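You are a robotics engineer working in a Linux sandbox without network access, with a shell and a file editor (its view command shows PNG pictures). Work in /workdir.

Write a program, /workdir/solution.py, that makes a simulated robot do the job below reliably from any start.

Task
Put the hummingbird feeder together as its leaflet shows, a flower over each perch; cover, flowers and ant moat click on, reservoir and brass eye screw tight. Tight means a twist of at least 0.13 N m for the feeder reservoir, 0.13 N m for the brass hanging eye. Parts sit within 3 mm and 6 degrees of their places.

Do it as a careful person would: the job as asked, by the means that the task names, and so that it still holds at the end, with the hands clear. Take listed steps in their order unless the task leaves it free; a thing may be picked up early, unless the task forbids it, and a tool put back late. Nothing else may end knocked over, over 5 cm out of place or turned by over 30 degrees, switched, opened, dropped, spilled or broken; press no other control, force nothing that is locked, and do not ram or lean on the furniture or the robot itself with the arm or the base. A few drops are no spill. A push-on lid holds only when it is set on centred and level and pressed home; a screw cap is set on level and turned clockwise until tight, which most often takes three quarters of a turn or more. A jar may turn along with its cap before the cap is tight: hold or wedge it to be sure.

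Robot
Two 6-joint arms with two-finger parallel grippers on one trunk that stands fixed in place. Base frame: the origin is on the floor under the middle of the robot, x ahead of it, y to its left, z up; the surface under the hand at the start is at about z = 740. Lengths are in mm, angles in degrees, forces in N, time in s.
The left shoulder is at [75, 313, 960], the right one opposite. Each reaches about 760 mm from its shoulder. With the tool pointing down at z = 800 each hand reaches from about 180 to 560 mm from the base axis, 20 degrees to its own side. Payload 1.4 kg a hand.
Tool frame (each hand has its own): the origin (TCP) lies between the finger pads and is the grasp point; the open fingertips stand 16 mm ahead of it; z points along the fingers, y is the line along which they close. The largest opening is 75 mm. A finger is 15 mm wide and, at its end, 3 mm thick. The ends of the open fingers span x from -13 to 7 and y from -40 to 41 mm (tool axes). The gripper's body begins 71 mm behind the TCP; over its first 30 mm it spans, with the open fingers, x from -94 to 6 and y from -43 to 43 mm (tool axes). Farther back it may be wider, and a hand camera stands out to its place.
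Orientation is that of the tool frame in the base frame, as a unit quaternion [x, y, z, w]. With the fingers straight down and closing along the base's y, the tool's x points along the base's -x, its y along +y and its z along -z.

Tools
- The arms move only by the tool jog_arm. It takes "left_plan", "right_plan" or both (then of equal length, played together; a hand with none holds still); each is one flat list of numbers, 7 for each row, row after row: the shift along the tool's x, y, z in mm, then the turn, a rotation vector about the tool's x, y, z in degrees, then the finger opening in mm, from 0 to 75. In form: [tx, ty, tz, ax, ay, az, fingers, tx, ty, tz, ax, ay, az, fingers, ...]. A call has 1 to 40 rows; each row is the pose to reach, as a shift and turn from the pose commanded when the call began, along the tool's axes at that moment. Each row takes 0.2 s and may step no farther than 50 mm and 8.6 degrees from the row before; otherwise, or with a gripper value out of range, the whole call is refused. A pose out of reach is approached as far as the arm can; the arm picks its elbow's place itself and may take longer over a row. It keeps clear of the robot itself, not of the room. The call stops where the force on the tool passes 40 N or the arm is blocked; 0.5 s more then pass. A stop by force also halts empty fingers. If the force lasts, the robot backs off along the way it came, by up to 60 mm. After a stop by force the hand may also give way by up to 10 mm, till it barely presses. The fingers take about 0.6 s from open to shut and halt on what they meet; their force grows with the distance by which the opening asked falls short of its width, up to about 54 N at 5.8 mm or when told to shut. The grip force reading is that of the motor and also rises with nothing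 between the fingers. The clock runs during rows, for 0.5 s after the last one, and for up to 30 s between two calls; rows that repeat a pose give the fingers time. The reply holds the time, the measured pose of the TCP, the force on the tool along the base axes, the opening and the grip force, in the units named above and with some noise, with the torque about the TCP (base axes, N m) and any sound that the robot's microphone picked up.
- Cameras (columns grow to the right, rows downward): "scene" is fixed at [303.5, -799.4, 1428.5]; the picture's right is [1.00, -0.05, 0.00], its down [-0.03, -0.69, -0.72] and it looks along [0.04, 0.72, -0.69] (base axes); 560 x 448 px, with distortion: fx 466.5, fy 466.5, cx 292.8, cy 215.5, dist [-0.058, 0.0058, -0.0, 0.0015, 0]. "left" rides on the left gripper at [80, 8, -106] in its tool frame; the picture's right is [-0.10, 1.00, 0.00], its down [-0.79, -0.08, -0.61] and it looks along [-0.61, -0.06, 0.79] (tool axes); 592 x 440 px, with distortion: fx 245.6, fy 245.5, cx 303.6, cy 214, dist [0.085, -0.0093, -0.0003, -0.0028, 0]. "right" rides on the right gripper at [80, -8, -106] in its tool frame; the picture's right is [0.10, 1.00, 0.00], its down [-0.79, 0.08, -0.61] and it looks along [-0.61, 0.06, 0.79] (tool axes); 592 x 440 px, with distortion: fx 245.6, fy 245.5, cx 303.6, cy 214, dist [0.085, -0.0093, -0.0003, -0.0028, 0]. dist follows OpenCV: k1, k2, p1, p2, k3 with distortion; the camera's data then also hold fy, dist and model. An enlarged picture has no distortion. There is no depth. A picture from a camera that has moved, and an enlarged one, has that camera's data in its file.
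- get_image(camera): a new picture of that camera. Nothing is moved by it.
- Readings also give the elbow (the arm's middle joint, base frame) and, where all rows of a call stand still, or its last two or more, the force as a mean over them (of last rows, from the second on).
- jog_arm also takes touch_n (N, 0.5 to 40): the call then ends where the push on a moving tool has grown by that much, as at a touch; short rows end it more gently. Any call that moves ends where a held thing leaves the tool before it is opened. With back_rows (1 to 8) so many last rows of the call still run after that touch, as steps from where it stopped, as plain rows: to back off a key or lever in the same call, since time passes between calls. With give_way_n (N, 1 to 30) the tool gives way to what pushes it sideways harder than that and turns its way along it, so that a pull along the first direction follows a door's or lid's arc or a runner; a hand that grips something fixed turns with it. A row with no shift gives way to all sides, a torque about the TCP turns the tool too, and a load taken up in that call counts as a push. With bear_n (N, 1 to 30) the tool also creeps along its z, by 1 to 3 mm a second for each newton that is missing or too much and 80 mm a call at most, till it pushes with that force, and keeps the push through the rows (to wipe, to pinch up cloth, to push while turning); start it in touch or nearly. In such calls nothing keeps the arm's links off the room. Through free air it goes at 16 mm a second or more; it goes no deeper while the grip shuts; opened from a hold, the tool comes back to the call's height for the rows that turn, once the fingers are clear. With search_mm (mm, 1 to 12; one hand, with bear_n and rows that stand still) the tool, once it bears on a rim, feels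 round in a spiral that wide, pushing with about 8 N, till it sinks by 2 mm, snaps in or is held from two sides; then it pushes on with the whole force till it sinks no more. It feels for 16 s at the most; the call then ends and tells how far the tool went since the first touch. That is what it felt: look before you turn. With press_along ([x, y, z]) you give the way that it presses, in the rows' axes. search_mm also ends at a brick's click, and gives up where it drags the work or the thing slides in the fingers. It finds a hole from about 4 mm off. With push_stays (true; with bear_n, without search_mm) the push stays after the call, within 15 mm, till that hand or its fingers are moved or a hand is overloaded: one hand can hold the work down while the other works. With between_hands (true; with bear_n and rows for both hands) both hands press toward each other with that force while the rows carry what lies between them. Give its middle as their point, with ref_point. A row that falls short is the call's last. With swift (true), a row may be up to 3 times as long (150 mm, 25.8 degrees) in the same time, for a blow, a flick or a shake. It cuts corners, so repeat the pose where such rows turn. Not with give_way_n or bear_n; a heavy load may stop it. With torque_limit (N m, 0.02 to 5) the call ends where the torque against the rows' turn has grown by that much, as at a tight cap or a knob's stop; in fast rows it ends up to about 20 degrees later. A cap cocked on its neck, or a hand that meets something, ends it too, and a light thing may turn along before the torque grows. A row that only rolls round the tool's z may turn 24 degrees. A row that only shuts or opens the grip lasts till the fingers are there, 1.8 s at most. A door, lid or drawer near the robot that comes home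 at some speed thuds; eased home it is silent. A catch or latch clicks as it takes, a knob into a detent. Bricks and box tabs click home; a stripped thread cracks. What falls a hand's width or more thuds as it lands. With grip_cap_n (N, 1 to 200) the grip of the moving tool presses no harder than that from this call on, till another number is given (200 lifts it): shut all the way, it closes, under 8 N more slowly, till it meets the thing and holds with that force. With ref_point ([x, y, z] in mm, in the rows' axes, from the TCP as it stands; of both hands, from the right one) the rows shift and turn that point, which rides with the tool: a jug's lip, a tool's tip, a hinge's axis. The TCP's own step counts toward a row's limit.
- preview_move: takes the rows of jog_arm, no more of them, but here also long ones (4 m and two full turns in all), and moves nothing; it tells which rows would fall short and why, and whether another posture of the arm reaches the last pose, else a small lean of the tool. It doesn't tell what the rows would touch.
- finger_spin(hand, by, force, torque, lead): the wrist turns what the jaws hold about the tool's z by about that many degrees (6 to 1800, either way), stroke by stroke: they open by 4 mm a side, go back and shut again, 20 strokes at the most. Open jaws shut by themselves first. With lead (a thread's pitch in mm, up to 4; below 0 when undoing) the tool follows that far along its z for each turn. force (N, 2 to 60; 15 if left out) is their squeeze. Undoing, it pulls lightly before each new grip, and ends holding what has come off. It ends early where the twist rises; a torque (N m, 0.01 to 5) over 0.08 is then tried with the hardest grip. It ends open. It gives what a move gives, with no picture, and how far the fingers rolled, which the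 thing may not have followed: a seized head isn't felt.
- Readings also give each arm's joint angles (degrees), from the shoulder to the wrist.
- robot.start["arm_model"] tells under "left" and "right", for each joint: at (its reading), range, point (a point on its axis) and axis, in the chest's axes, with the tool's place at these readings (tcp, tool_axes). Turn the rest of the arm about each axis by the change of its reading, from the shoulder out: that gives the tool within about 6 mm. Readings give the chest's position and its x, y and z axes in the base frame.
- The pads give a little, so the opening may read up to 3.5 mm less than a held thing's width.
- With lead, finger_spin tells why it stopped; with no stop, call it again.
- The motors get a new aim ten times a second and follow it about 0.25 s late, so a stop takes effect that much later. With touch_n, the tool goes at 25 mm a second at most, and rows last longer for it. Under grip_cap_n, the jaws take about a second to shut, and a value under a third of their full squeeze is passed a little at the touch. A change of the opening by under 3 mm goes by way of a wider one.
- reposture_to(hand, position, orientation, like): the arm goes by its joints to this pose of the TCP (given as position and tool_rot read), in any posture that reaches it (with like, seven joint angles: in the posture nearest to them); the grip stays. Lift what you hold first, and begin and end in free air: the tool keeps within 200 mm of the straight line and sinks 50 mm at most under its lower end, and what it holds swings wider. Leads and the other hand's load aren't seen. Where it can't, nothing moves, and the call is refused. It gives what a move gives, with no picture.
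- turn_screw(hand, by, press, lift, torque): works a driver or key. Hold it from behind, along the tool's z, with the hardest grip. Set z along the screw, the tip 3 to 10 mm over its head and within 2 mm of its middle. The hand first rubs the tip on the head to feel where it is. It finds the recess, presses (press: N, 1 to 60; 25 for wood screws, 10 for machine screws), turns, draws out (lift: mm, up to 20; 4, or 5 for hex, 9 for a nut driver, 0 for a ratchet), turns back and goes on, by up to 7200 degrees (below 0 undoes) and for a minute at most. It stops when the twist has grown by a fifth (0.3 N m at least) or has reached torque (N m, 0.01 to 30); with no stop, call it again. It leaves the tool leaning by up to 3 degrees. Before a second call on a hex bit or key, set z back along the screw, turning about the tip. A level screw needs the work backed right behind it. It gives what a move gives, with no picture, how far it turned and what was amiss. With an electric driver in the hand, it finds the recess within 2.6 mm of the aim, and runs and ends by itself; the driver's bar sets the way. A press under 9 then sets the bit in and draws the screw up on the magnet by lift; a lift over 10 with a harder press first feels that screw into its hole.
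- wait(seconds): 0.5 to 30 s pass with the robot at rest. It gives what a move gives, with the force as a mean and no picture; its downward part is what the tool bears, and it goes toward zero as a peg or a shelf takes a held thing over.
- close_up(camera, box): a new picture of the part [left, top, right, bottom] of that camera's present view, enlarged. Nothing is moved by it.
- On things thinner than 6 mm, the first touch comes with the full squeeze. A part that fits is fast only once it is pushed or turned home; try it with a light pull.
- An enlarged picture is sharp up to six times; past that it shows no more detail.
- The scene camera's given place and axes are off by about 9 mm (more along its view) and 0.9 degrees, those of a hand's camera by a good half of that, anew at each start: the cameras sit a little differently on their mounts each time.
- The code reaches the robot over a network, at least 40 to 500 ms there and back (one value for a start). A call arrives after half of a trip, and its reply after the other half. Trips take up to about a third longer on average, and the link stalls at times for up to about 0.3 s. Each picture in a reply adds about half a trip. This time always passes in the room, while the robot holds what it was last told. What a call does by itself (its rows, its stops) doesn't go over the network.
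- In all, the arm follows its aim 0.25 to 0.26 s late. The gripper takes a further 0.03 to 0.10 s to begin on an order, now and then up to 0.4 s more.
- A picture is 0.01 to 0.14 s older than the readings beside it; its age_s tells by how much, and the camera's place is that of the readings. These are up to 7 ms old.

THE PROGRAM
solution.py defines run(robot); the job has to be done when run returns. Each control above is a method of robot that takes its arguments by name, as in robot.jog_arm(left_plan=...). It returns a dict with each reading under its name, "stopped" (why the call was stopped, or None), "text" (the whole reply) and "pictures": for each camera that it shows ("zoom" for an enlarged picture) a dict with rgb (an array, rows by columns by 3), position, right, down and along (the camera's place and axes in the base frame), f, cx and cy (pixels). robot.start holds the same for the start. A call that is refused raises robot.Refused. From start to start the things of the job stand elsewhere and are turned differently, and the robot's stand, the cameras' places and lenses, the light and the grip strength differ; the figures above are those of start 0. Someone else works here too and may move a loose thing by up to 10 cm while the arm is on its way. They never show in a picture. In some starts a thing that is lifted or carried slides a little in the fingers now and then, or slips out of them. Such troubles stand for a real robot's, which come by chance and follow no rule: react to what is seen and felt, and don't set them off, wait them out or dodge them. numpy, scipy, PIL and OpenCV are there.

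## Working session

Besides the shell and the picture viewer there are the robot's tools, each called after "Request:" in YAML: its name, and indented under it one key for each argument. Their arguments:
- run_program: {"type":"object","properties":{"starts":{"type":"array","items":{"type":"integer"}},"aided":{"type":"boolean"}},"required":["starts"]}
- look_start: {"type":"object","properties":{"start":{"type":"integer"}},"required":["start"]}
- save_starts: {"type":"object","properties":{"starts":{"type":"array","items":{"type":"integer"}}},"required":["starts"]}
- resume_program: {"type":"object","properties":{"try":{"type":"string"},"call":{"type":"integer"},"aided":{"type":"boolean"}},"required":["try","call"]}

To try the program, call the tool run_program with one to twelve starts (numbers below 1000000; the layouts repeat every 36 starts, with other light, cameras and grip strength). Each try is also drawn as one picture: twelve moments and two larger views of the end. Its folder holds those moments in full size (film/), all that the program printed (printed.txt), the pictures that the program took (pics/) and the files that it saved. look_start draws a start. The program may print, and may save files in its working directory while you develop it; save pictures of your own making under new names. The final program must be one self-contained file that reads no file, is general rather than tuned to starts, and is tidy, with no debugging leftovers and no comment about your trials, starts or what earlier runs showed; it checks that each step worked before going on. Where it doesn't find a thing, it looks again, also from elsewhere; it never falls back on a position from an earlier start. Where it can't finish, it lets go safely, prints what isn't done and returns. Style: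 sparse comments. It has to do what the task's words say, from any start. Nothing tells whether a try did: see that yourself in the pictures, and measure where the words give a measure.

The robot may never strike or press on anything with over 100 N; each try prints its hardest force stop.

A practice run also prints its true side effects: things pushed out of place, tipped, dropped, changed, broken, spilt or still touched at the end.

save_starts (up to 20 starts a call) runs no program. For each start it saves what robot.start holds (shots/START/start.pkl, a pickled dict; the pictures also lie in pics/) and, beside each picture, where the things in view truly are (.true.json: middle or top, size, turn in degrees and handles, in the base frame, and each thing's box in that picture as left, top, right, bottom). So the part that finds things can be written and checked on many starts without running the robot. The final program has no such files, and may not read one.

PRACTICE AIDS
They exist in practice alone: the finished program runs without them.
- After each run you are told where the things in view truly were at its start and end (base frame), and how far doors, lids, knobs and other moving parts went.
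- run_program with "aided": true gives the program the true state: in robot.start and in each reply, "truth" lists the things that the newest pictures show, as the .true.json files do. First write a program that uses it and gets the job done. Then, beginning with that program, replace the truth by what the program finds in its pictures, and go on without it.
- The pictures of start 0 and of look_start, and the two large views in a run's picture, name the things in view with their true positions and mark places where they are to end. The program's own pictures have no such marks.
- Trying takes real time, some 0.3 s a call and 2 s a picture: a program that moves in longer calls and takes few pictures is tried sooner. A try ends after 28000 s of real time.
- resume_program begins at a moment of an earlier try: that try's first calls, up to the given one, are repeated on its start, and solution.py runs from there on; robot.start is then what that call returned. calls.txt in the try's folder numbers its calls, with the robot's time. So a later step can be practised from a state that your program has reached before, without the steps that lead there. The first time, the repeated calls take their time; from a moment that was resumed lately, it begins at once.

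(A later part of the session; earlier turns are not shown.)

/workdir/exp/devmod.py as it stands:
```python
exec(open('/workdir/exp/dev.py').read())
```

```bash
cd /workdir; ls; wc -l src/*.py exp/*.py; cat solution.py
```

```text
exp
mont.py
pics
runs
shots
solution.py
src
start0
tmp
  100 src/a_geom.py
  121 src/b_mesh.py
  103 src/c_parts.py
  193 src/d_vision.py
   66 src/e_kin.py
  179 src/f_arm.py
  175 src/g_world.py
  164 src/h_plan.py
  112 src/i_job.py
   18 exp/an1.py
   44 exp/an2.py
   11 exp/an3.py
   16 exp/an4.py
   11 exp/an5.py
   15 exp/an6.py
   32 exp/cal1.py
   40 exp/cal2.py
   32 exp/cal3.py
   24 exp/cal4.py
   57 exp/dev.py
    1 exp/devmod.py
   37 exp/fingerfit.py
   58 exp/lib0.py
   29 exp/models.py
   18 exp/plot.py
   76 exp/shapefit.py
   20 exp/vz.py
 1752 total
import sys; sys.path.insert(0,'/workdir/exp')
from devmod import *
@guarded
def run(robot):
    c=Cell(robot); L,R=c.arms; seen={}; views=[]
    for a in c.arms:
        a.balance=colour_balance(a.lens); a.jump(a.angles(pose(DOWN,[260,440*a.side,980]))[0])
    for a in c.arms:
        for i,(x,y,l) in enumerate([(260,440,0),(500,420,20),(490,170,20),(400,300,5),(260,150,0)]):
            if i: a.jump(a.angles(pose(rot_y(-l)@DOWN,[x,y*a.side,980]))[0])
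            a.steer([a.aim]*2)
            if i==3: find_mount(a)
            r=c.call('get_image',camera=a.hand); DEV.note('survey',hand=a.hand,bent=a.bent,call=DEV.n,q=a.q,play=a.play)
            for t in r['truth']: seen[t['name'],tuple(t['centre'])]=t
        c.park(a)
    c.things=[thing_of(t) for t in seen.values()]
    print(len(c.things)); DEV.save(c)
    base=[t for t in c.things if t.kind=='base'][0]
    for a in c.arms:
        for i,(yaw,lean,z) in enumerate([(0,0,900),(70,15,850),(-70,-20,850),(0,-30,830)]):
            az=heading(base.T[:3,3]-a.shoulder); Rt=rot_z(az)@rot_y(-15)@rot_z(yaw)@DOWN@rot_y(lean); T=pose(Rt,base.T[:3,3]+UP*14)@pose(p=(-30,0,740-z))
            if a.angles(T)[1]<5 or room(a,[T],75,c.things)<15: continue
            c.travel(a,T); a.steer([a.aim]*5); v,f=c.identify(a,base) if base.stay is None else c.sight(a,base,12,(15,15,10,5,5,5)); c.note(v,base,f)
        print(a.errors); c.park(a)
    DEV.save(c)
```

```bash
cd /workdir; cat src/a_geom.py src/b_mesh.py src/c_parts.py
```

```text
"""Assembles the hummingbird feeder in the order of its leaflet.

Lengths are in mm and angles in degrees. A pose is a 4 x 4 matrix in the base frame.
"""
import functools
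import itertools

import cv2
import numpy as np
from scipy.spatial import ConvexHull
from scipy.spatial.transform import Rotation

TABLE = 740.0
UP = np.array([0.0, 0.0, 1.0])
DOWN = np.diag([-1.0, 1.0, -1.0])
HANDS = ("left", "right")
norm = np.linalg.norm


# ---------------------------------------------------------------- poses

def rot(vector):
    return cv2.Rodrigues(np.radians(np.asarray(vector, float)))[0]


def rot_x(angle):
    return rot([angle, 0, 0])


def rot_y(angle):
    return rot([0, angle, 0])


def rot_z(angle):
    return rot([0, 0, angle])


def rotvec(R):
    return Rotation.from_matrix(R).as_rotvec(degrees=True)


def pose(R=None, p=(0, 0, 0)):
    T = np.eye(4)
    if R is not None:
        T[:3, :3] = R
    T[:3, 3] = p
    return T


def inv(T):
    return pose(T[:3, :3].T, -T[:3, :3].T @ T[:3, 3])


def apply(T, points):
    return np.asarray(points, float) @ T[:3, :3].T + T[:3, 3]


def shifted(T, by):
    return pose(T[:3, :3], T[:3, 3] + by)


def raised(T, by):
    return shifted(T, UP * by)


def nudged(T, d):
    """T shifted by d[:3] and turned about its own origin by d[3:]."""
    return pose(rot(d[3:]) @ T[:3, :3], T[:3, 3] + d[:3])


def gap(A, B):
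    """The nudge that takes A to B."""
    return np.r_[B[:3, 3] - A[:3, 3], rotvec(B[:3, :3] @ A[:3, :3].T)]


def unit(v):
    return v / (norm(v, axis=-1, keepdims=True) + 1e-12)


def wrap(angle, period=360.0):
    return (angle + period / 2) % period - period / 2


def heading(v):
    return np.degrees(np.arctan2(v[1], v[0]))


def angle_between(a, b):
    return np.degrees(np.arccos(np.clip(unit(a) @ unit(b), -1, 1)))


def swing(a, b):
    """The shortest rotation that takes direction a to direction b."""
    return rot(unit(np.cross(a, b)) * angle_between(a, b))


def levelled(T):
    return pose(swing(T[:3, 2], UP) @ T[:3, :3], T[:3, 3])


# ---------------------------------------------------------------- shapes

def lathe(profile, n=48, lobes=0):
    """A solid of revolution from (radius, height[, lobe depth]) points, listed outside upward."""
    a = np.arange(n) * 2 * np.pi / n
    V, F = [], []
    for point in profile:
        r = max(point[0], 0.01) + (point[2] * np.cos(lobes * a) if len(point) > 2 else 0)
        V.append(np.c_[r * np.cos(a), r * np.sin(a), np.full(n, point[1])])
    i, j = np.arange(n), (np.arange(n) + 1) % n
    for k in range(0, n * (len(profile) - 1), n):
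        F += [np.c_[k + i, k + j, k + n + j], np.c_[k + i, k + n + j, k + n + i]]
    return np.vstack(V), np.vstack(F)


def hull(points):
    V = np.asarray(points, float)
    shell = ConvexHull(V)
    F = shell.simplices.copy()
    flip = np.sum(np.cross(V[F[:, 1]] - V[F[:, 0]], V[F[:, 2]] - V[F[:, 0]]) * shell.equations[:, :3], 1) < 0
    F[flip] = F[flip, ::-1]
    return V, F


def box(xs, ys, zs, r=0.0):
    """A box whose edges are rounded with radius r."""
    signs = np.array(list(itertools.product((-1, 1), repeat=3)), float)
    span = np.array([xs, ys, zs], float)
    core = span.mean(1) + signs * ((span[:, 1] - span[:, 0]) / 2 - r)
    if r == 0:
        return core, hull(signs)[1]
    octant = unit(np.array([d for d in itertools.product((0, 1, 2), repeat=3) if max(d) == 2], float) + 0.02)
    bulge = signs[:, None] * octant
    return (core[:, None] + r * bulge).reshape(-1, 3), hull((signs[:, None] + 0.3 * bulge).reshape(-1, 3))[1]


def arc(r, z, radius, start, end, n=4):
    return [(r + radius * np.cos(a), z + radius * np.sin(a)) for a in np.radians(np.linspace(start, end, n))]


def circle(r, z, x=0.0, n=32):
    a = np.arange(n) * 2 * np.pi / n
    return np.c_[x + r * np.cos(a), r * np.sin(a), np.full(n, z)]


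def placed(piece, T):
    return apply(T, piece[0]), piece[1]


class Shape:
    """Triangles with their edges, and closed lines that are drawn on them."""

    def __init__(self, colour, pieces, lines=(), creases=True):
        self.colour, self.pieces, self.lines = colour, pieces, lines
        starts = np.cumsum([0] + [len(v) for v, _ in pieces])
        V = np.vstack([v for v, _ in pieces])
        self.F = F = np.vstack([f + s for (_, f), s in zip(pieces, starts)])
        self.N = unit(np.cross(V[F[:, 1]] - V[F[:, 0]], V[F[:, 2]] - V[F[:, 0]]))
        halves = np.sort(np.vstack([F[:, [0, 1]], F[:, [1, 2]], F[:, [2, 0]]]), 1)
        order = np.lexsort(halves.T)
        halves, face = halves[order], order % len(F)
        twin = np.flatnonzero((halves[1:] == halves[:-1]).all(1))
        self.E, self.sides = halves[twin], np.c_[face[twin], face[twin + 1]]
        self.sharp = np.sum(self.N[self.sides[:, 0]] * self.N[self.sides[:, 1]], 1) < 0.75
        self.creases = creases
        self.L = np.zeros((0, 2), int)
        for line in lines:
            i = len(V) + np.arange(len(line))
            V, self.L = np.vstack([V, line]), np.vstack([self.L, np.c_[i, np.roll(i, -1)]])
        self.V = V
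        self.shell = V[ConvexHull(V).vertices]
        self.middle = (V.min(0) + V.max(0)) / 2
        self.radius = norm(V - self.middle, axis=1).max()

    def screen(self, T):
        """Per facing triangle, the map from a point in the camera's frame to its three weights."""
        A, B, C = apply(T, self.V)[self.F].transpose(1, 0, 2)
        M = np.stack([np.cross(B, C), np.cross(C, A), np.cross(A, B)])
        det = np.sum(A * M[0], 1)
        facing = det < -1e-6
        return (M[:, facing] / det[facing, None]).astype(np.float32)

    def edges(self, T, spacing):
        """Points on the edges that may show from a camera at the origin, with their directions."""
        V, N = apply(T, self.V), self.N @ T[:3, :3].T
        facing = -np.sum(N * unit(V[self.F[:, 0]]), 1)[self.sides]
        front = facing > 0
        rim = front[:, 0] != front[:, 1]
        pick = np.flatnonzero(rim | (self.sharp & front[:, 0] & self.creases))
        E = np.vstack([self.E[pick], self.L])
        a, b = V[E[:, 0]], V[E[:, 1]]
        across = unit(np.cross(a, b))
        outward = N[self.sides[pick, np.argmin(facing[pick], 1)]] + 0.1 * N[self.sides[pick]].sum(1)
        smooth = np.flatnonzero(~self.sharp[pick])
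        across[:len(pick)] *= np.sign(np.sum(across[:len(pick)] * outward, 1))[:, None]
        across[smooth] = unit(N[self.sides[pick[smooth]]].sum(1))
        length = np.r_[0, np.cumsum(norm(unit(b) - unit(a), axis=1))]
        at = np.arange(spacing / 2, length[-1], spacing)
        k = np.searchsorted(length, at) - 1
        t = ((at - length[k]) / (length[k + 1] - length[k]))[:, None]
        grazing = self.sharp & (front & (facing < 0.3)).any(1)
        kinds = np.vstack([np.c_[rim, grazing, rim & False][pick], np.tile([False, False, True], (len(self.L), 1))])
        return a[k] * (1 - t) + b[k] * t, across[k], kinds[k].T, (E[k], t)


def covered(screen, points, margin=None):
    """Which points lie behind a screen's triangles; with no margin, anywhere on a ray through them."""
    p = points.astype(np.float32)
    a, b, c = (p @ m.T for m in screen)
    hit = (a >= 0) & (b >= 0) & (c >= 0)
    if margin is not None:
        hit &= a + b + c > (1 + margin / norm(p, axis=1))[:, None]
    return hit.any(1)


def joined(members):
    """One shape from (shape, pose) pairs of one colour."""
    return Shape(members[0][0].colour, [placed(piece, T) for shape, T in members for piece in shape.pieces],
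                 [apply(T, line) for shape, T in members for line in shape.lines])


# ---------------------------------------------------------------- the parts

QUARTERS = [pose(rot_z(a)) for a in (0, 90, 180, 270)]


def square(x, half, z):
    return [(x - half, -half, z), (x + half, -half, z), (x + half, half, z), (x - half, half, z)]


SHAPES = {
    "base": Shape("red", [lathe([(0, 0), (59, 0), (59, 28), (55.8, 28)] + arc(53.8, 5, 2, 0, -90) + [(0, 3)], 72)]
                  + [placed(box((57.5, 79.5), (-10.5, 10.5), (0, 16.5)), T) for T in QUARTERS],
                  [apply(T, square(69, 4.5, 16.5)) for T in QUARTERS]),
    "cover": Shape("red", [lathe([(7.9, 0), (55, 0), (55, 7.2), (59.5, 7.2), (59.5, 10.3), (57, 12.5), (21, 12.5),
                                  (21, 33), (15.4, 33), (15.4, 14.9), (7.9, 14.9), (7.9, 0)], 72)],
                   [apply(T, circle(5, 12.5, 41, 20)) for T in QUARTERS]),
    "perch": Shape("green", [box((-6.9, 6.9), (-6.9, 6.9), (0, 13.8), 1.4), box((-4.05, 4.05), (-4.05, 4.05), (-11.5, 2), 0.8),
                             box((0, 35), (-2.85, 2.85), (3, 8.7), 1.2),
                             placed(lathe(arc(0, -12, 3, -90, 0) + arc(0, 12, 3, 0, 90), 12), pose(rot_x(90), (35, 0, 5.8)))],
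                   creases=False),
    "flower": Shape("yellow", [lathe([(0, 0), (3.5, 0), (4.5, 1), (4.5, 9), (9, 9), (10.5, 12.5, 0.4), (11.3, 15.3, 2),
                                      (13, 20.9, 1.6), (12.9, 21, 1.6), (2, 16.9), (0, 16.9)], 48, 6)],
                    [circle(2, 17.2, n=12)]),
    "gasket": Shape("black", [lathe([(8, 0), (14.5, 0), (14.5, 5.6), (8, 5.6), (8, 0)])]),
    "reservoir": Shape("clear", [lathe([(0, 0), (14.2, 0), (14.2, 19.3), (27.7, 39.2)] + arc(22.1, 109.1, 5.6, 0, 90)
                                       + [(8, 114.7), (8, 124), (0, 124)])],
                       [circle(28, z, n=48) for z in (53.8, 73.5, 93.3)]),
    "moat": Shape("red", [lathe([(0, 0), (16, 0), (16, 12), (23.1, 12), (26.5, 34), (23.4, 34), (20.5, 14), (7, 14),
                                 (7, 34), (3, 34), (3, 41), (2, 42), (0, 42)])]),
    "eye": Shape("brass", [lathe([(0, 0), (8.85, 0), (8.85, 10), (4, 13), (0, 13)], 32),
                           placed(lathe(arc(11.8, 0, 2.35, -180, 180, 11), 32), pose(rot_x(90), (0, 0, 26)))]),
}


def fingers(width, length=5):
    """The two fingers in the tool's frame."""
    levels = ((16, 3.9, -6.4, 0, 0, 1.5, 1.7), (12.9, 7, -9.8, 0, 0, 1.8, 2), (-14.1, 7.3, -32, 0.2, 0.6, 6.4, 6.5),
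              (-37.7, 7.4, -57.9, 2.5, 3.5, 16, 18), (-62, 7.4, -100, 3, 3.5, 27, 27))
    V = np.array([(x, width / 2 + y, z) for z, front, back, a, b, c, d in levels[:length]
                  for x, y in ((front, a), (front, c), (back, d), (back, b))])
    F = [(0, 1, 2), (0, 2, 3)]
    for k, i in itertools.product(range(0, len(V) - 4, 4), range(4)):
        j = (i + 1) % 4
        F += [(k + i, k + 4 + j, k + j), (k + i, k + 4 + i, k + 4 + j)]
    F = np.array(F)
    return Shape("dark", [(V, F), (V * (1, -1, 1), F[:, ::-1])], creases=False)


PALM = Shape("dark", [box((-100, 9), (-62, 62), (-100, -60))])


class Tube:
    def __init__(self, outer, low, high, inner=None):
        self.radii = (-outer if inner is None else inner, outer)
        self.span = np.array([self.radii, (low, high)], float)

    def distance(self, p):
        return distance_to_span(np.stack([np.hypot(p[..., 0], p[..., 1]), p[..., 2]], -1), self.span)


class Block:
    def __init__(self, xs, ys, zs, R=np.eye(3)):
        self.span, self.R = np.array([xs, ys, zs], float), R

    def distance(self, p):
        return distance_to_span(p @ self.R, self.span)


def distance_to_span(p, span):
    d = np.maximum(span[:, 0] - p, p - span[:, 1])
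    return norm(np.maximum(d, 0), axis=-1) + np.minimum(d.max(-1), 0)


SOLIDS = {
    "base": [Tube(59, 0, 28, 55.8), Tube(59, 0, 3)]
            + [Block((57, 79.5), (-10.5, 10.5), (0, 16.5), T[:3, :3]) for T in QUARTERS],
    "cover": [Tube(59.5, 0, 12.5), Tube(21, 0, 33, 15.4)],
    "perch": [Block((-7, 7), (-7, 7), (0, 14)), Block((-4, 4), (-4, 4), (-12, 0)),
              Block((0, 35), (-3, 3), (3, 9)), Block((32, 38), (-15, 15), (3, 9))],
    "flower": [Tube(4.5, 0, 9), Tube(11, 9, 15), Tube(14, 15, 21)],
    "gasket": [Tube(14.5, 0, 5.6)],
    "reservoir": [Tube(14.2, 0, 20), Tube(21, 20, 30), Tube(28, 30, 115), Tube(8, 115, 124)],
    "moat": [Tube(16, 0, 12), Tube(26.5, 12, 34), Tube(3, 34, 42)],
    "eye": [Tube(9, 0, 12), Block((-14.2, 14.2), (-2.4, 2.4), (12, 40.2))],
    "board": [Block((-125, 125), (-75, 75), (0, 19))],
    "stand": [Tube(36, 0, 17)],
    "leaflet": [Block((-4, 200), (-212, 212), (0, 330), rot_y(36))],
}
COUNTS = {"base": 1, "cover": 1, "perch": 4, "flower": 4, "gasket": 1, "reservoir": 1, "moat": 1, "eye": 1}
# The turn about its own axis after which a part looks the same; 0 for any turn.
SYMMETRY = {"base": 90, "cover": 90, "perch": 360, "flower": 60, "gasket": 0, "reservoir": 0, "moat": 0, "eye": 180}
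# What each part goes on, and where.
SEATS = {
    "cover": ("base", [pose(p=(0, 0, 20.8))]),
    "perch": ("base", [T @ pose(p=(69, 0, 16.5)) for T in QUARTERS]),
    "flower": ("cover", [T @ pose(p=(41, 0, 3.5)) for T in QUARTERS]),
    "gasket": ("cover", [pose(p=(0, 0, 14.9))]),
    "reservoir": ("cover", [pose(p=(0, 0, 20.5))]),
    "moat": ("reservoir", [pose(p=(0, 0, 115))]),
    "eye": ("moat", [pose(p=(0, 0, 34))]),
}
```

```bash
cd /workdir; cat src/d_vision.py src/e_kin.py
```

```text
# ---------------------------------------------------------------- pictures

TABLE_COLOUR = np.array([1.14, 1.0, 0.74])
# For each colour: a mix of red, green and blue that the table lacks, and its least share of the brightness.
KEYS = {
    "red": ((1.0, -1.55, 0.55), 0.22),
    "green": ((-1.0, 1.55, -0.55), 0.22),
    "yellow": ((0.0, 0.62, -1.0), 0.2),
    "brass": ((0.0, 0.62, -1.0), 0.2),
    "clear": ((-0.65, 0.0, 1.0), 0.1),
    "black": ((-0.33, -0.34, -0.33), 0.0),
    "dark": ((-0.6, -0.4, 0.0), 0.0),
}


def soft(x):
    return np.clip(0.5 + 0.5 * x, 0, 1)


def likeness(rgb, colour):
    """How much the pixels look like a colour, from 0 to 1."""
    mix, least = KEYS[colour]
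    r, g, b = rgb[..., 0], rgb[..., 1], rgb[..., 2]
    bright = (r + g + b) / 3 + 4
    if colour == "black":
        return soft((0.42 - (r - b) / bright) / 0.12) * soft((85 - bright) / 15)
    if colour == "dark":
        return soft(np.log(85 / bright) / 0.7)
    p = soft(((mix[0] * r + mix[1] * g + mix[2] * b) / bright - least) / (0.14 if colour == "clear" else 0.09))
    if colour in ("yellow", "brass"):
        p = p * soft((2.3 - r / (g + 2)) / 0.2)
    return p


class View:
    """A picture and the pose T of the camera that took it."""

    def __init__(self, picture, balance=1.0):
        self.rgb = cv2.GaussianBlur(picture["rgb"].astype(np.float32), (0, 0), 0.7) * np.float32(balance)
        self.size = np.array(self.rgb.shape[1::-1])
        self.f = picture["f"]
        self.scale = np.array([self.f, picture.get("fy", self.f)])
        self.centre = np.array([picture["cx"], picture["cy"]]) + PIXEL_ORIGIN
        self.dist = np.array(picture.get("dist", np.zeros(5)), float)
        axes = np.array([picture["right"], picture["down"], picture["along"]], float).T
        self.T = pose(Rotation.from_matrix(axes).as_matrix(), picture["position"])
        self.screens = []

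    def hide(self, shape, T, spare):
        """Notes a shape that may hide others, give or take spare mm."""
        self.screens.append((shape.screen(inv(self.T) @ T), spare))

    def pixels(self, points):
        """Pixels of points in the camera's frame."""
        x, y = (points[..., :2] / np.maximum(points[..., 2:], 1.0)).T
        k1, k2, p1, p2, _ = self.dist
        r2 = np.minimum(x * x + y * y, 4.0)
        radial = 1 + k1 * r2 + k2 * r2 * r2
        return np.array([x * radial + 2 * p1 * x * y + p2 * (r2 + 2 * x * x),
                         y * radial + 2 * p2 * x * y + p1 * (r2 + 2 * y * y)]).T * self.scale + self.centre

    def project(self, points):
        return self.pixels(apply(inv(self.T), points))

    def inside(self, pixels, border=0):
        return ((pixels >= border) & (pixels <= self.size - 1 - border)).all(-1)

    def rays(self, pixels):
        x = (np.asarray(pixels, float).reshape(-1, 1, 2) - self.centre) / self.scale
        x = cv2.undistortPoints(x, np.eye(3), self.dist)[:, 0]
        return unit(np.c_[x, np.ones(len(x))]) @ self.T[:3, :3].T

    def on_level(self, pixels, z):
        rays = self.rays(pixels)
        return self.T[:3, 3] + rays * (z - self.T[2, 3]) / np.minimum(rays[:, 2:], -1e-3)

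    def sample(self, pixels):
        u = np.asarray(pixels, np.float32)
        return cv2.remap(self.rgb, u[..., 0], u[..., 1], cv2.INTER_LINEAR, borderMode=cv2.BORDER_REPLICATE)

    def silhouette(self, shape, T, shrink=1):
        mask = np.zeros(self.size[::-1] // shrink, np.uint8)
        corners = np.round((self.project(apply(T, shape.V)) + 0.5) * 16 / shrink - 8).clip(-1e5, 1e5)
        facing = np.sum(shape.N * (shape.V[shape.F[:, 0]] - apply(inv(T), self.T[:3, 3])), 1) < 0
        for triangle in corners.astype(np.int32)[shape.F[facing]]:
            cv2.fillConvexPoly(mask, triangle, 1, shift=4)
        return mask


class Outline:
    """The edges of a shape that a view should show, sampled as points on the shape."""

    def __init__(self, view, shape, T, spacing=5.0):
        self.view, self.colour = view, shape.colour
        C = inv(view.T) @ T
        P, across, (rim, grazing, line), (edge, along) = shape.edges(C, spacing / view.f)
        normal = unit(view.pixels(P + 0.01 * across) - view.pixels(P))
        step = across * norm(P, axis=1)[:, None] / view.f
        screen = shape.screen(C)
        keep = np.flatnonzero(P[:, 2] > 10)
        keep = keep[~covered(screen, P[keep], 0.7)]
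        self.whole = max(len(keep), 1)
        keep = keep[view.inside(view.pixels(P[keep]), 3)]
        for other, spare in view.screens:
            for side in (-1, 1):
                clear = P[keep] + side * (spare * across[keep] + 2 * step[keep])
                keep = keep[~covered(other, clear, -6.0)]
        self.points, self.normal = apply(inv(C), P[keep]), normal[keep]
        self.edge, self.along = edge[keep], along[keep]  # dev
        outer = rim[keep] & ~covered(screen, P[keep] + 2.5 * step[keep])
        # A wall seen at a glancing angle mirrors the table, so the colour may end at either of its edges.
        self.outer = outer | (grazing[keep] & ~rim[keep])
        self.stripe = line[keep] & (shape.colour == "clear")
        self.worth = np.where(outer & ~grazing[keep] | self.stripe, 1.0, 0.35)

    def search(self, T, reach, inner):
        """Finds the picture's edge near each point; returns its pixel and how clear it is."""
        view = self.view
        at = view.project(apply(T, self.points))
        step = max(0.7, reach / 14)
        offsets = np.arange(-int(reach / step) - 4, int(reach / step) + 5) * step
        line = at[:, None] + offsets[:, None] * self.normal[:, None]
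        tangent = self.normal[:, None, ::-1] * (1.3, -1.3)
        rgb = (view.sample(line) + view.sample(line + tangent) + view.sample(line - tangent)) / 3
        like, key, bright = likeness(rgb, self.colour), rgb @ np.float32(KEYS[self.colour][0]), rgb.mean(2) + 12
        level = (bright[:, :-6] + bright[:, 6:]) / 2
        drop = (key[:, 2:-4] - key[:, 4:-2]) / level
        score = np.clip(drop, 0, None) * np.clip(like[:, :-6] - like[:, 6:], 0, 1) * self.outer[:, None] * 6
        if self.colour == "clear":
            red = (rgb[..., 0] - rgb[..., 1]) / bright
            ridge = red[:, 3:-3] - np.maximum(red[:, :-6], red[:, 6:])
            score = np.where(self.stripe[:, None], 5 * np.clip(ridge, 0, None), 2.5 * score)
        if inner:
            change = norm(rgb[:, 2:-4] - rgb[:, 4:-2], axis=2) / level
            plain = 2 * change * np.maximum(like[:, :-6], like[:, 6:] * ~self.outer[:, None])
            score = np.where((score.max(1) > 0.25)[:, None], score, np.minimum(plain, 0.25 + 0.1 * plain))
        offsets = offsets[3:-3]
        k = 1 + np.argmax((np.sqrt(score) * np.exp(-0.5 * (offsets / reach) ** 2))[:, 1:-1], 1)
        a, b, c = (score[np.arange(len(k)), k + d] for d in (-1, 0, 1))
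        fine = np.clip(0.5 * (a - c) / np.minimum(a - 2 * b + c, -1e-6), -1, 1)
        out = offsets[k] + fine * step + EDGE_BIAS * self.outer
        return at + out[:, None] * self.normal, np.clip((b - 0.06) / 0.4, 0, 1)

    def misfit(self, T, found):
        """Each point's distance from its edge in pixels, and its change with a nudge of T."""
        view, world = self.view, apply(T, self.points)
        P = apply(inv(view.T), world)
        at = view.pixels(P)
        slope = np.stack([np.sum((view.pixels(P + 0.01 * d) - at) * self.normal, 1) * 100
                          for d in view.T[:3, :3]], 1)
        return (np.sum((found - at) * self.normal, 1),
                np.c_[slope, np.radians(np.cross(world - T[:3, 3], slope))])


class Fit:
    """A shape's pose T, how well it is known (info), and the share of its edges that agree (score)."""

    def __init__(self, T, info=np.zeros((6, 6)), score=0.0, shown=0.0):
        self.T, self.info, self.score, self.shown = T, info, score, shown


def fit(views, shapes, T, reach=4.0, slack=(8, 8, 8, 10, 10, 10), rounds=7):
    """Moves a shape until its edges lie on those of the views; slack is how far off T may be."""
    prior, anchor = np.diag(1.0 / np.square(slack)), T
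    info = np.zeros((6, 6))
    agree = seen = whole = 0
    for n in range(rounds):
        late = n >= rounds - 3
        matches = []
        for view, shape in zip(views, shapes if isinstance(shapes, list) else [shapes] * len(views)):
            per_mm = view.f / norm(T[:3, 3] - view.T[:3, 3])
            pixels = max(2.5, reach * per_mm * 0.55 ** max(n - 1, 0))
            outline = Outline(view, shape, T, np.clip(shape.radius * per_mm / (40 if late else 16), 1.5, 12))
            if len(outline.points) > 5:
                matches.append((outline, max(0.7, pixels / 3)) + outline.search(T, pixels, late))
        if not matches:
            return Fit(T)
        for _ in range(3):
            info, pull = np.zeros((6, 6)), np.zeros(6)
            agree = seen = whole = 0
            for outline, spread, found, clear in matches:
                error, slope = outline.misfit(T, found)
                weight = np.sqrt(outline.worth) * clear / (1 + (error / spread) ** 2) ** 2 / spread ** 2 * min(1, 40 / len(error))
                info += slope.T @ (slope * weight[:, None])
                pull += slope.T @ (error * weight)
                worth = outline.worth
                agree += worth @ ((np.abs(error) < 1.6) & (clear > 0.25))
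                seen += worth.sum()
                whole += worth.sum() * outline.whole / len(error)
            T = nudged(T, np.linalg.solve(info + prior, pull + prior @ gap(T, anchor)))
    return Fit(T, info, agree / seen, seen / whole)


# ---------------------------------------------------------------- kinematics

# The left arm; the right one is its mirror image. Per joint: the step to it, its axis and its sense.
SHOULDER = np.array([60.0, 300.0, 960.0])
LINKS = (((0, 0, 0), 2, -1), ((20, 0, 0), 1, 1), ((0, 0, 264), 1, 1),
         ((-60, 0, 245), 1, 1), ((0, 0, 74), 0, -1), ((0, 0, 0), 1, 1))
FLANGE = pose(rot_x(90), (44, -166.3, 0))
LIMITS = np.array([(-148, 173), (-88, 118), (2, 175), (-88, 88), (2, 178), (-118, 118)], float)
JOINTS = [0, 1, 3, 4, 5, 6]
MIRROR = {"left": np.ones(4), "right": np.array([1.0, -1.0, 1.0, 1.0])}


def spins(axis, angles):
    """Poses that turn about one coordinate axis."""
    a, i, j = np.radians(angles), (axis + 1) % 3, (axis + 2) % 3
    T = np.tile(np.eye(4), np.shape(a) + (1, 1))
    T[..., i, i] = T[..., j, j] = np.cos(a)
    T[..., j, i], T[..., i, j] = np.sin(a), -np.sin(a)
    return T


def forward(hand, q):
    """The tool's pose, and the joints' axes and places, for joint angles q[..., 6]."""
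    T, axes, places, m = pose(p=SHOULDER), [], [], MIRROR[hand]
    for j, (step, axis, sense) in enumerate(LINKS):
        turn = spins(axis, sense * q[..., j])
        turn[..., :3, 3] = step
        T = T @ turn
        axes.append(sense * T[..., :3, axis] * m[:3] * m[1])
        places.append(T[..., :3, 3] * m[:3])
    return T @ FLANGE * np.outer(m, m), np.stack(axes, -2), np.stack(places, -2)


def inverse(hand, T):
    """Joint angles for tool poses T[..., 4, 4], and how many degrees they keep from their limits."""
    m = MIRROR[hand]
    wrist = T * np.outer(m, m) @ inv(FLANGE)
    x, y, z = np.moveaxis(wrist[..., :3, 3] - SHOULDER, -1, 0)
    q0 = -np.degrees(np.arctan2(y, x))
    R = spins(2, q0) @ wrist
    pitch = np.arctan2(R[..., 0, 1], R[..., 2, 1]) + np.pi
    r, z = np.hypot(x, y) - 20 - 74 * np.sin(pitch), z - 74 * np.cos(pitch)
    upper, lower, kink = 264, np.hypot(60, 245), np.arctan2(60, 245)
    bend = np.arccos(np.clip((r * r + z * z - upper ** 2 - lower ** 2) / (2 * upper * lower), -1, 1))
    q1 = np.arctan2(r, z) - np.arctan2(lower * np.sin(bend), upper + lower * np.cos(bend))
    q = np.degrees(np.stack([np.radians(q0), q1, bend + kink, pitch - q1 - bend - kink,
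                             np.arccos(np.clip(R[..., 1, 1], -1, 1)), np.arctan2(-R[..., 1, 0], R[..., 1, 2])], -1))
    spare = np.minimum(q - LIMITS[:, 0], LIMITS[:, 1] - q).min(-1)
    return q, np.minimum(spare, np.minimum(np.degrees(bend) - 12, 70 - np.abs(q[..., 4] - 90)))


def leverage(axes, places, point):
    """The nudge at a point per degree about each axis, as columns."""
    return np.vstack([np.radians(np.cross(axes, point - places)).T, axes.T])


def gravity(hand, q):
    """The torque of the arm's own weight on each joint, in N m."""
    T, axes, places = forward(hand, q)
    hand_middle = T[..., :3, 3] + T[..., :3, :3] @ (-44, 0, -110)
    masses = ((1, 1.2, places[..., 1:3, :].mean(-2)), (2, 0.9, places[..., 2:4, :].mean(-2)),
              (4, 0.8, places[..., 4, :]), (5, 0.9, hand_middle))
    return sum(kg * (np.arange(6) <= last) * np.sum(np.cross(at[..., None, :] - places, -0.00981 * UP) * axes, -1)
               for last, kg, at in masses)
```

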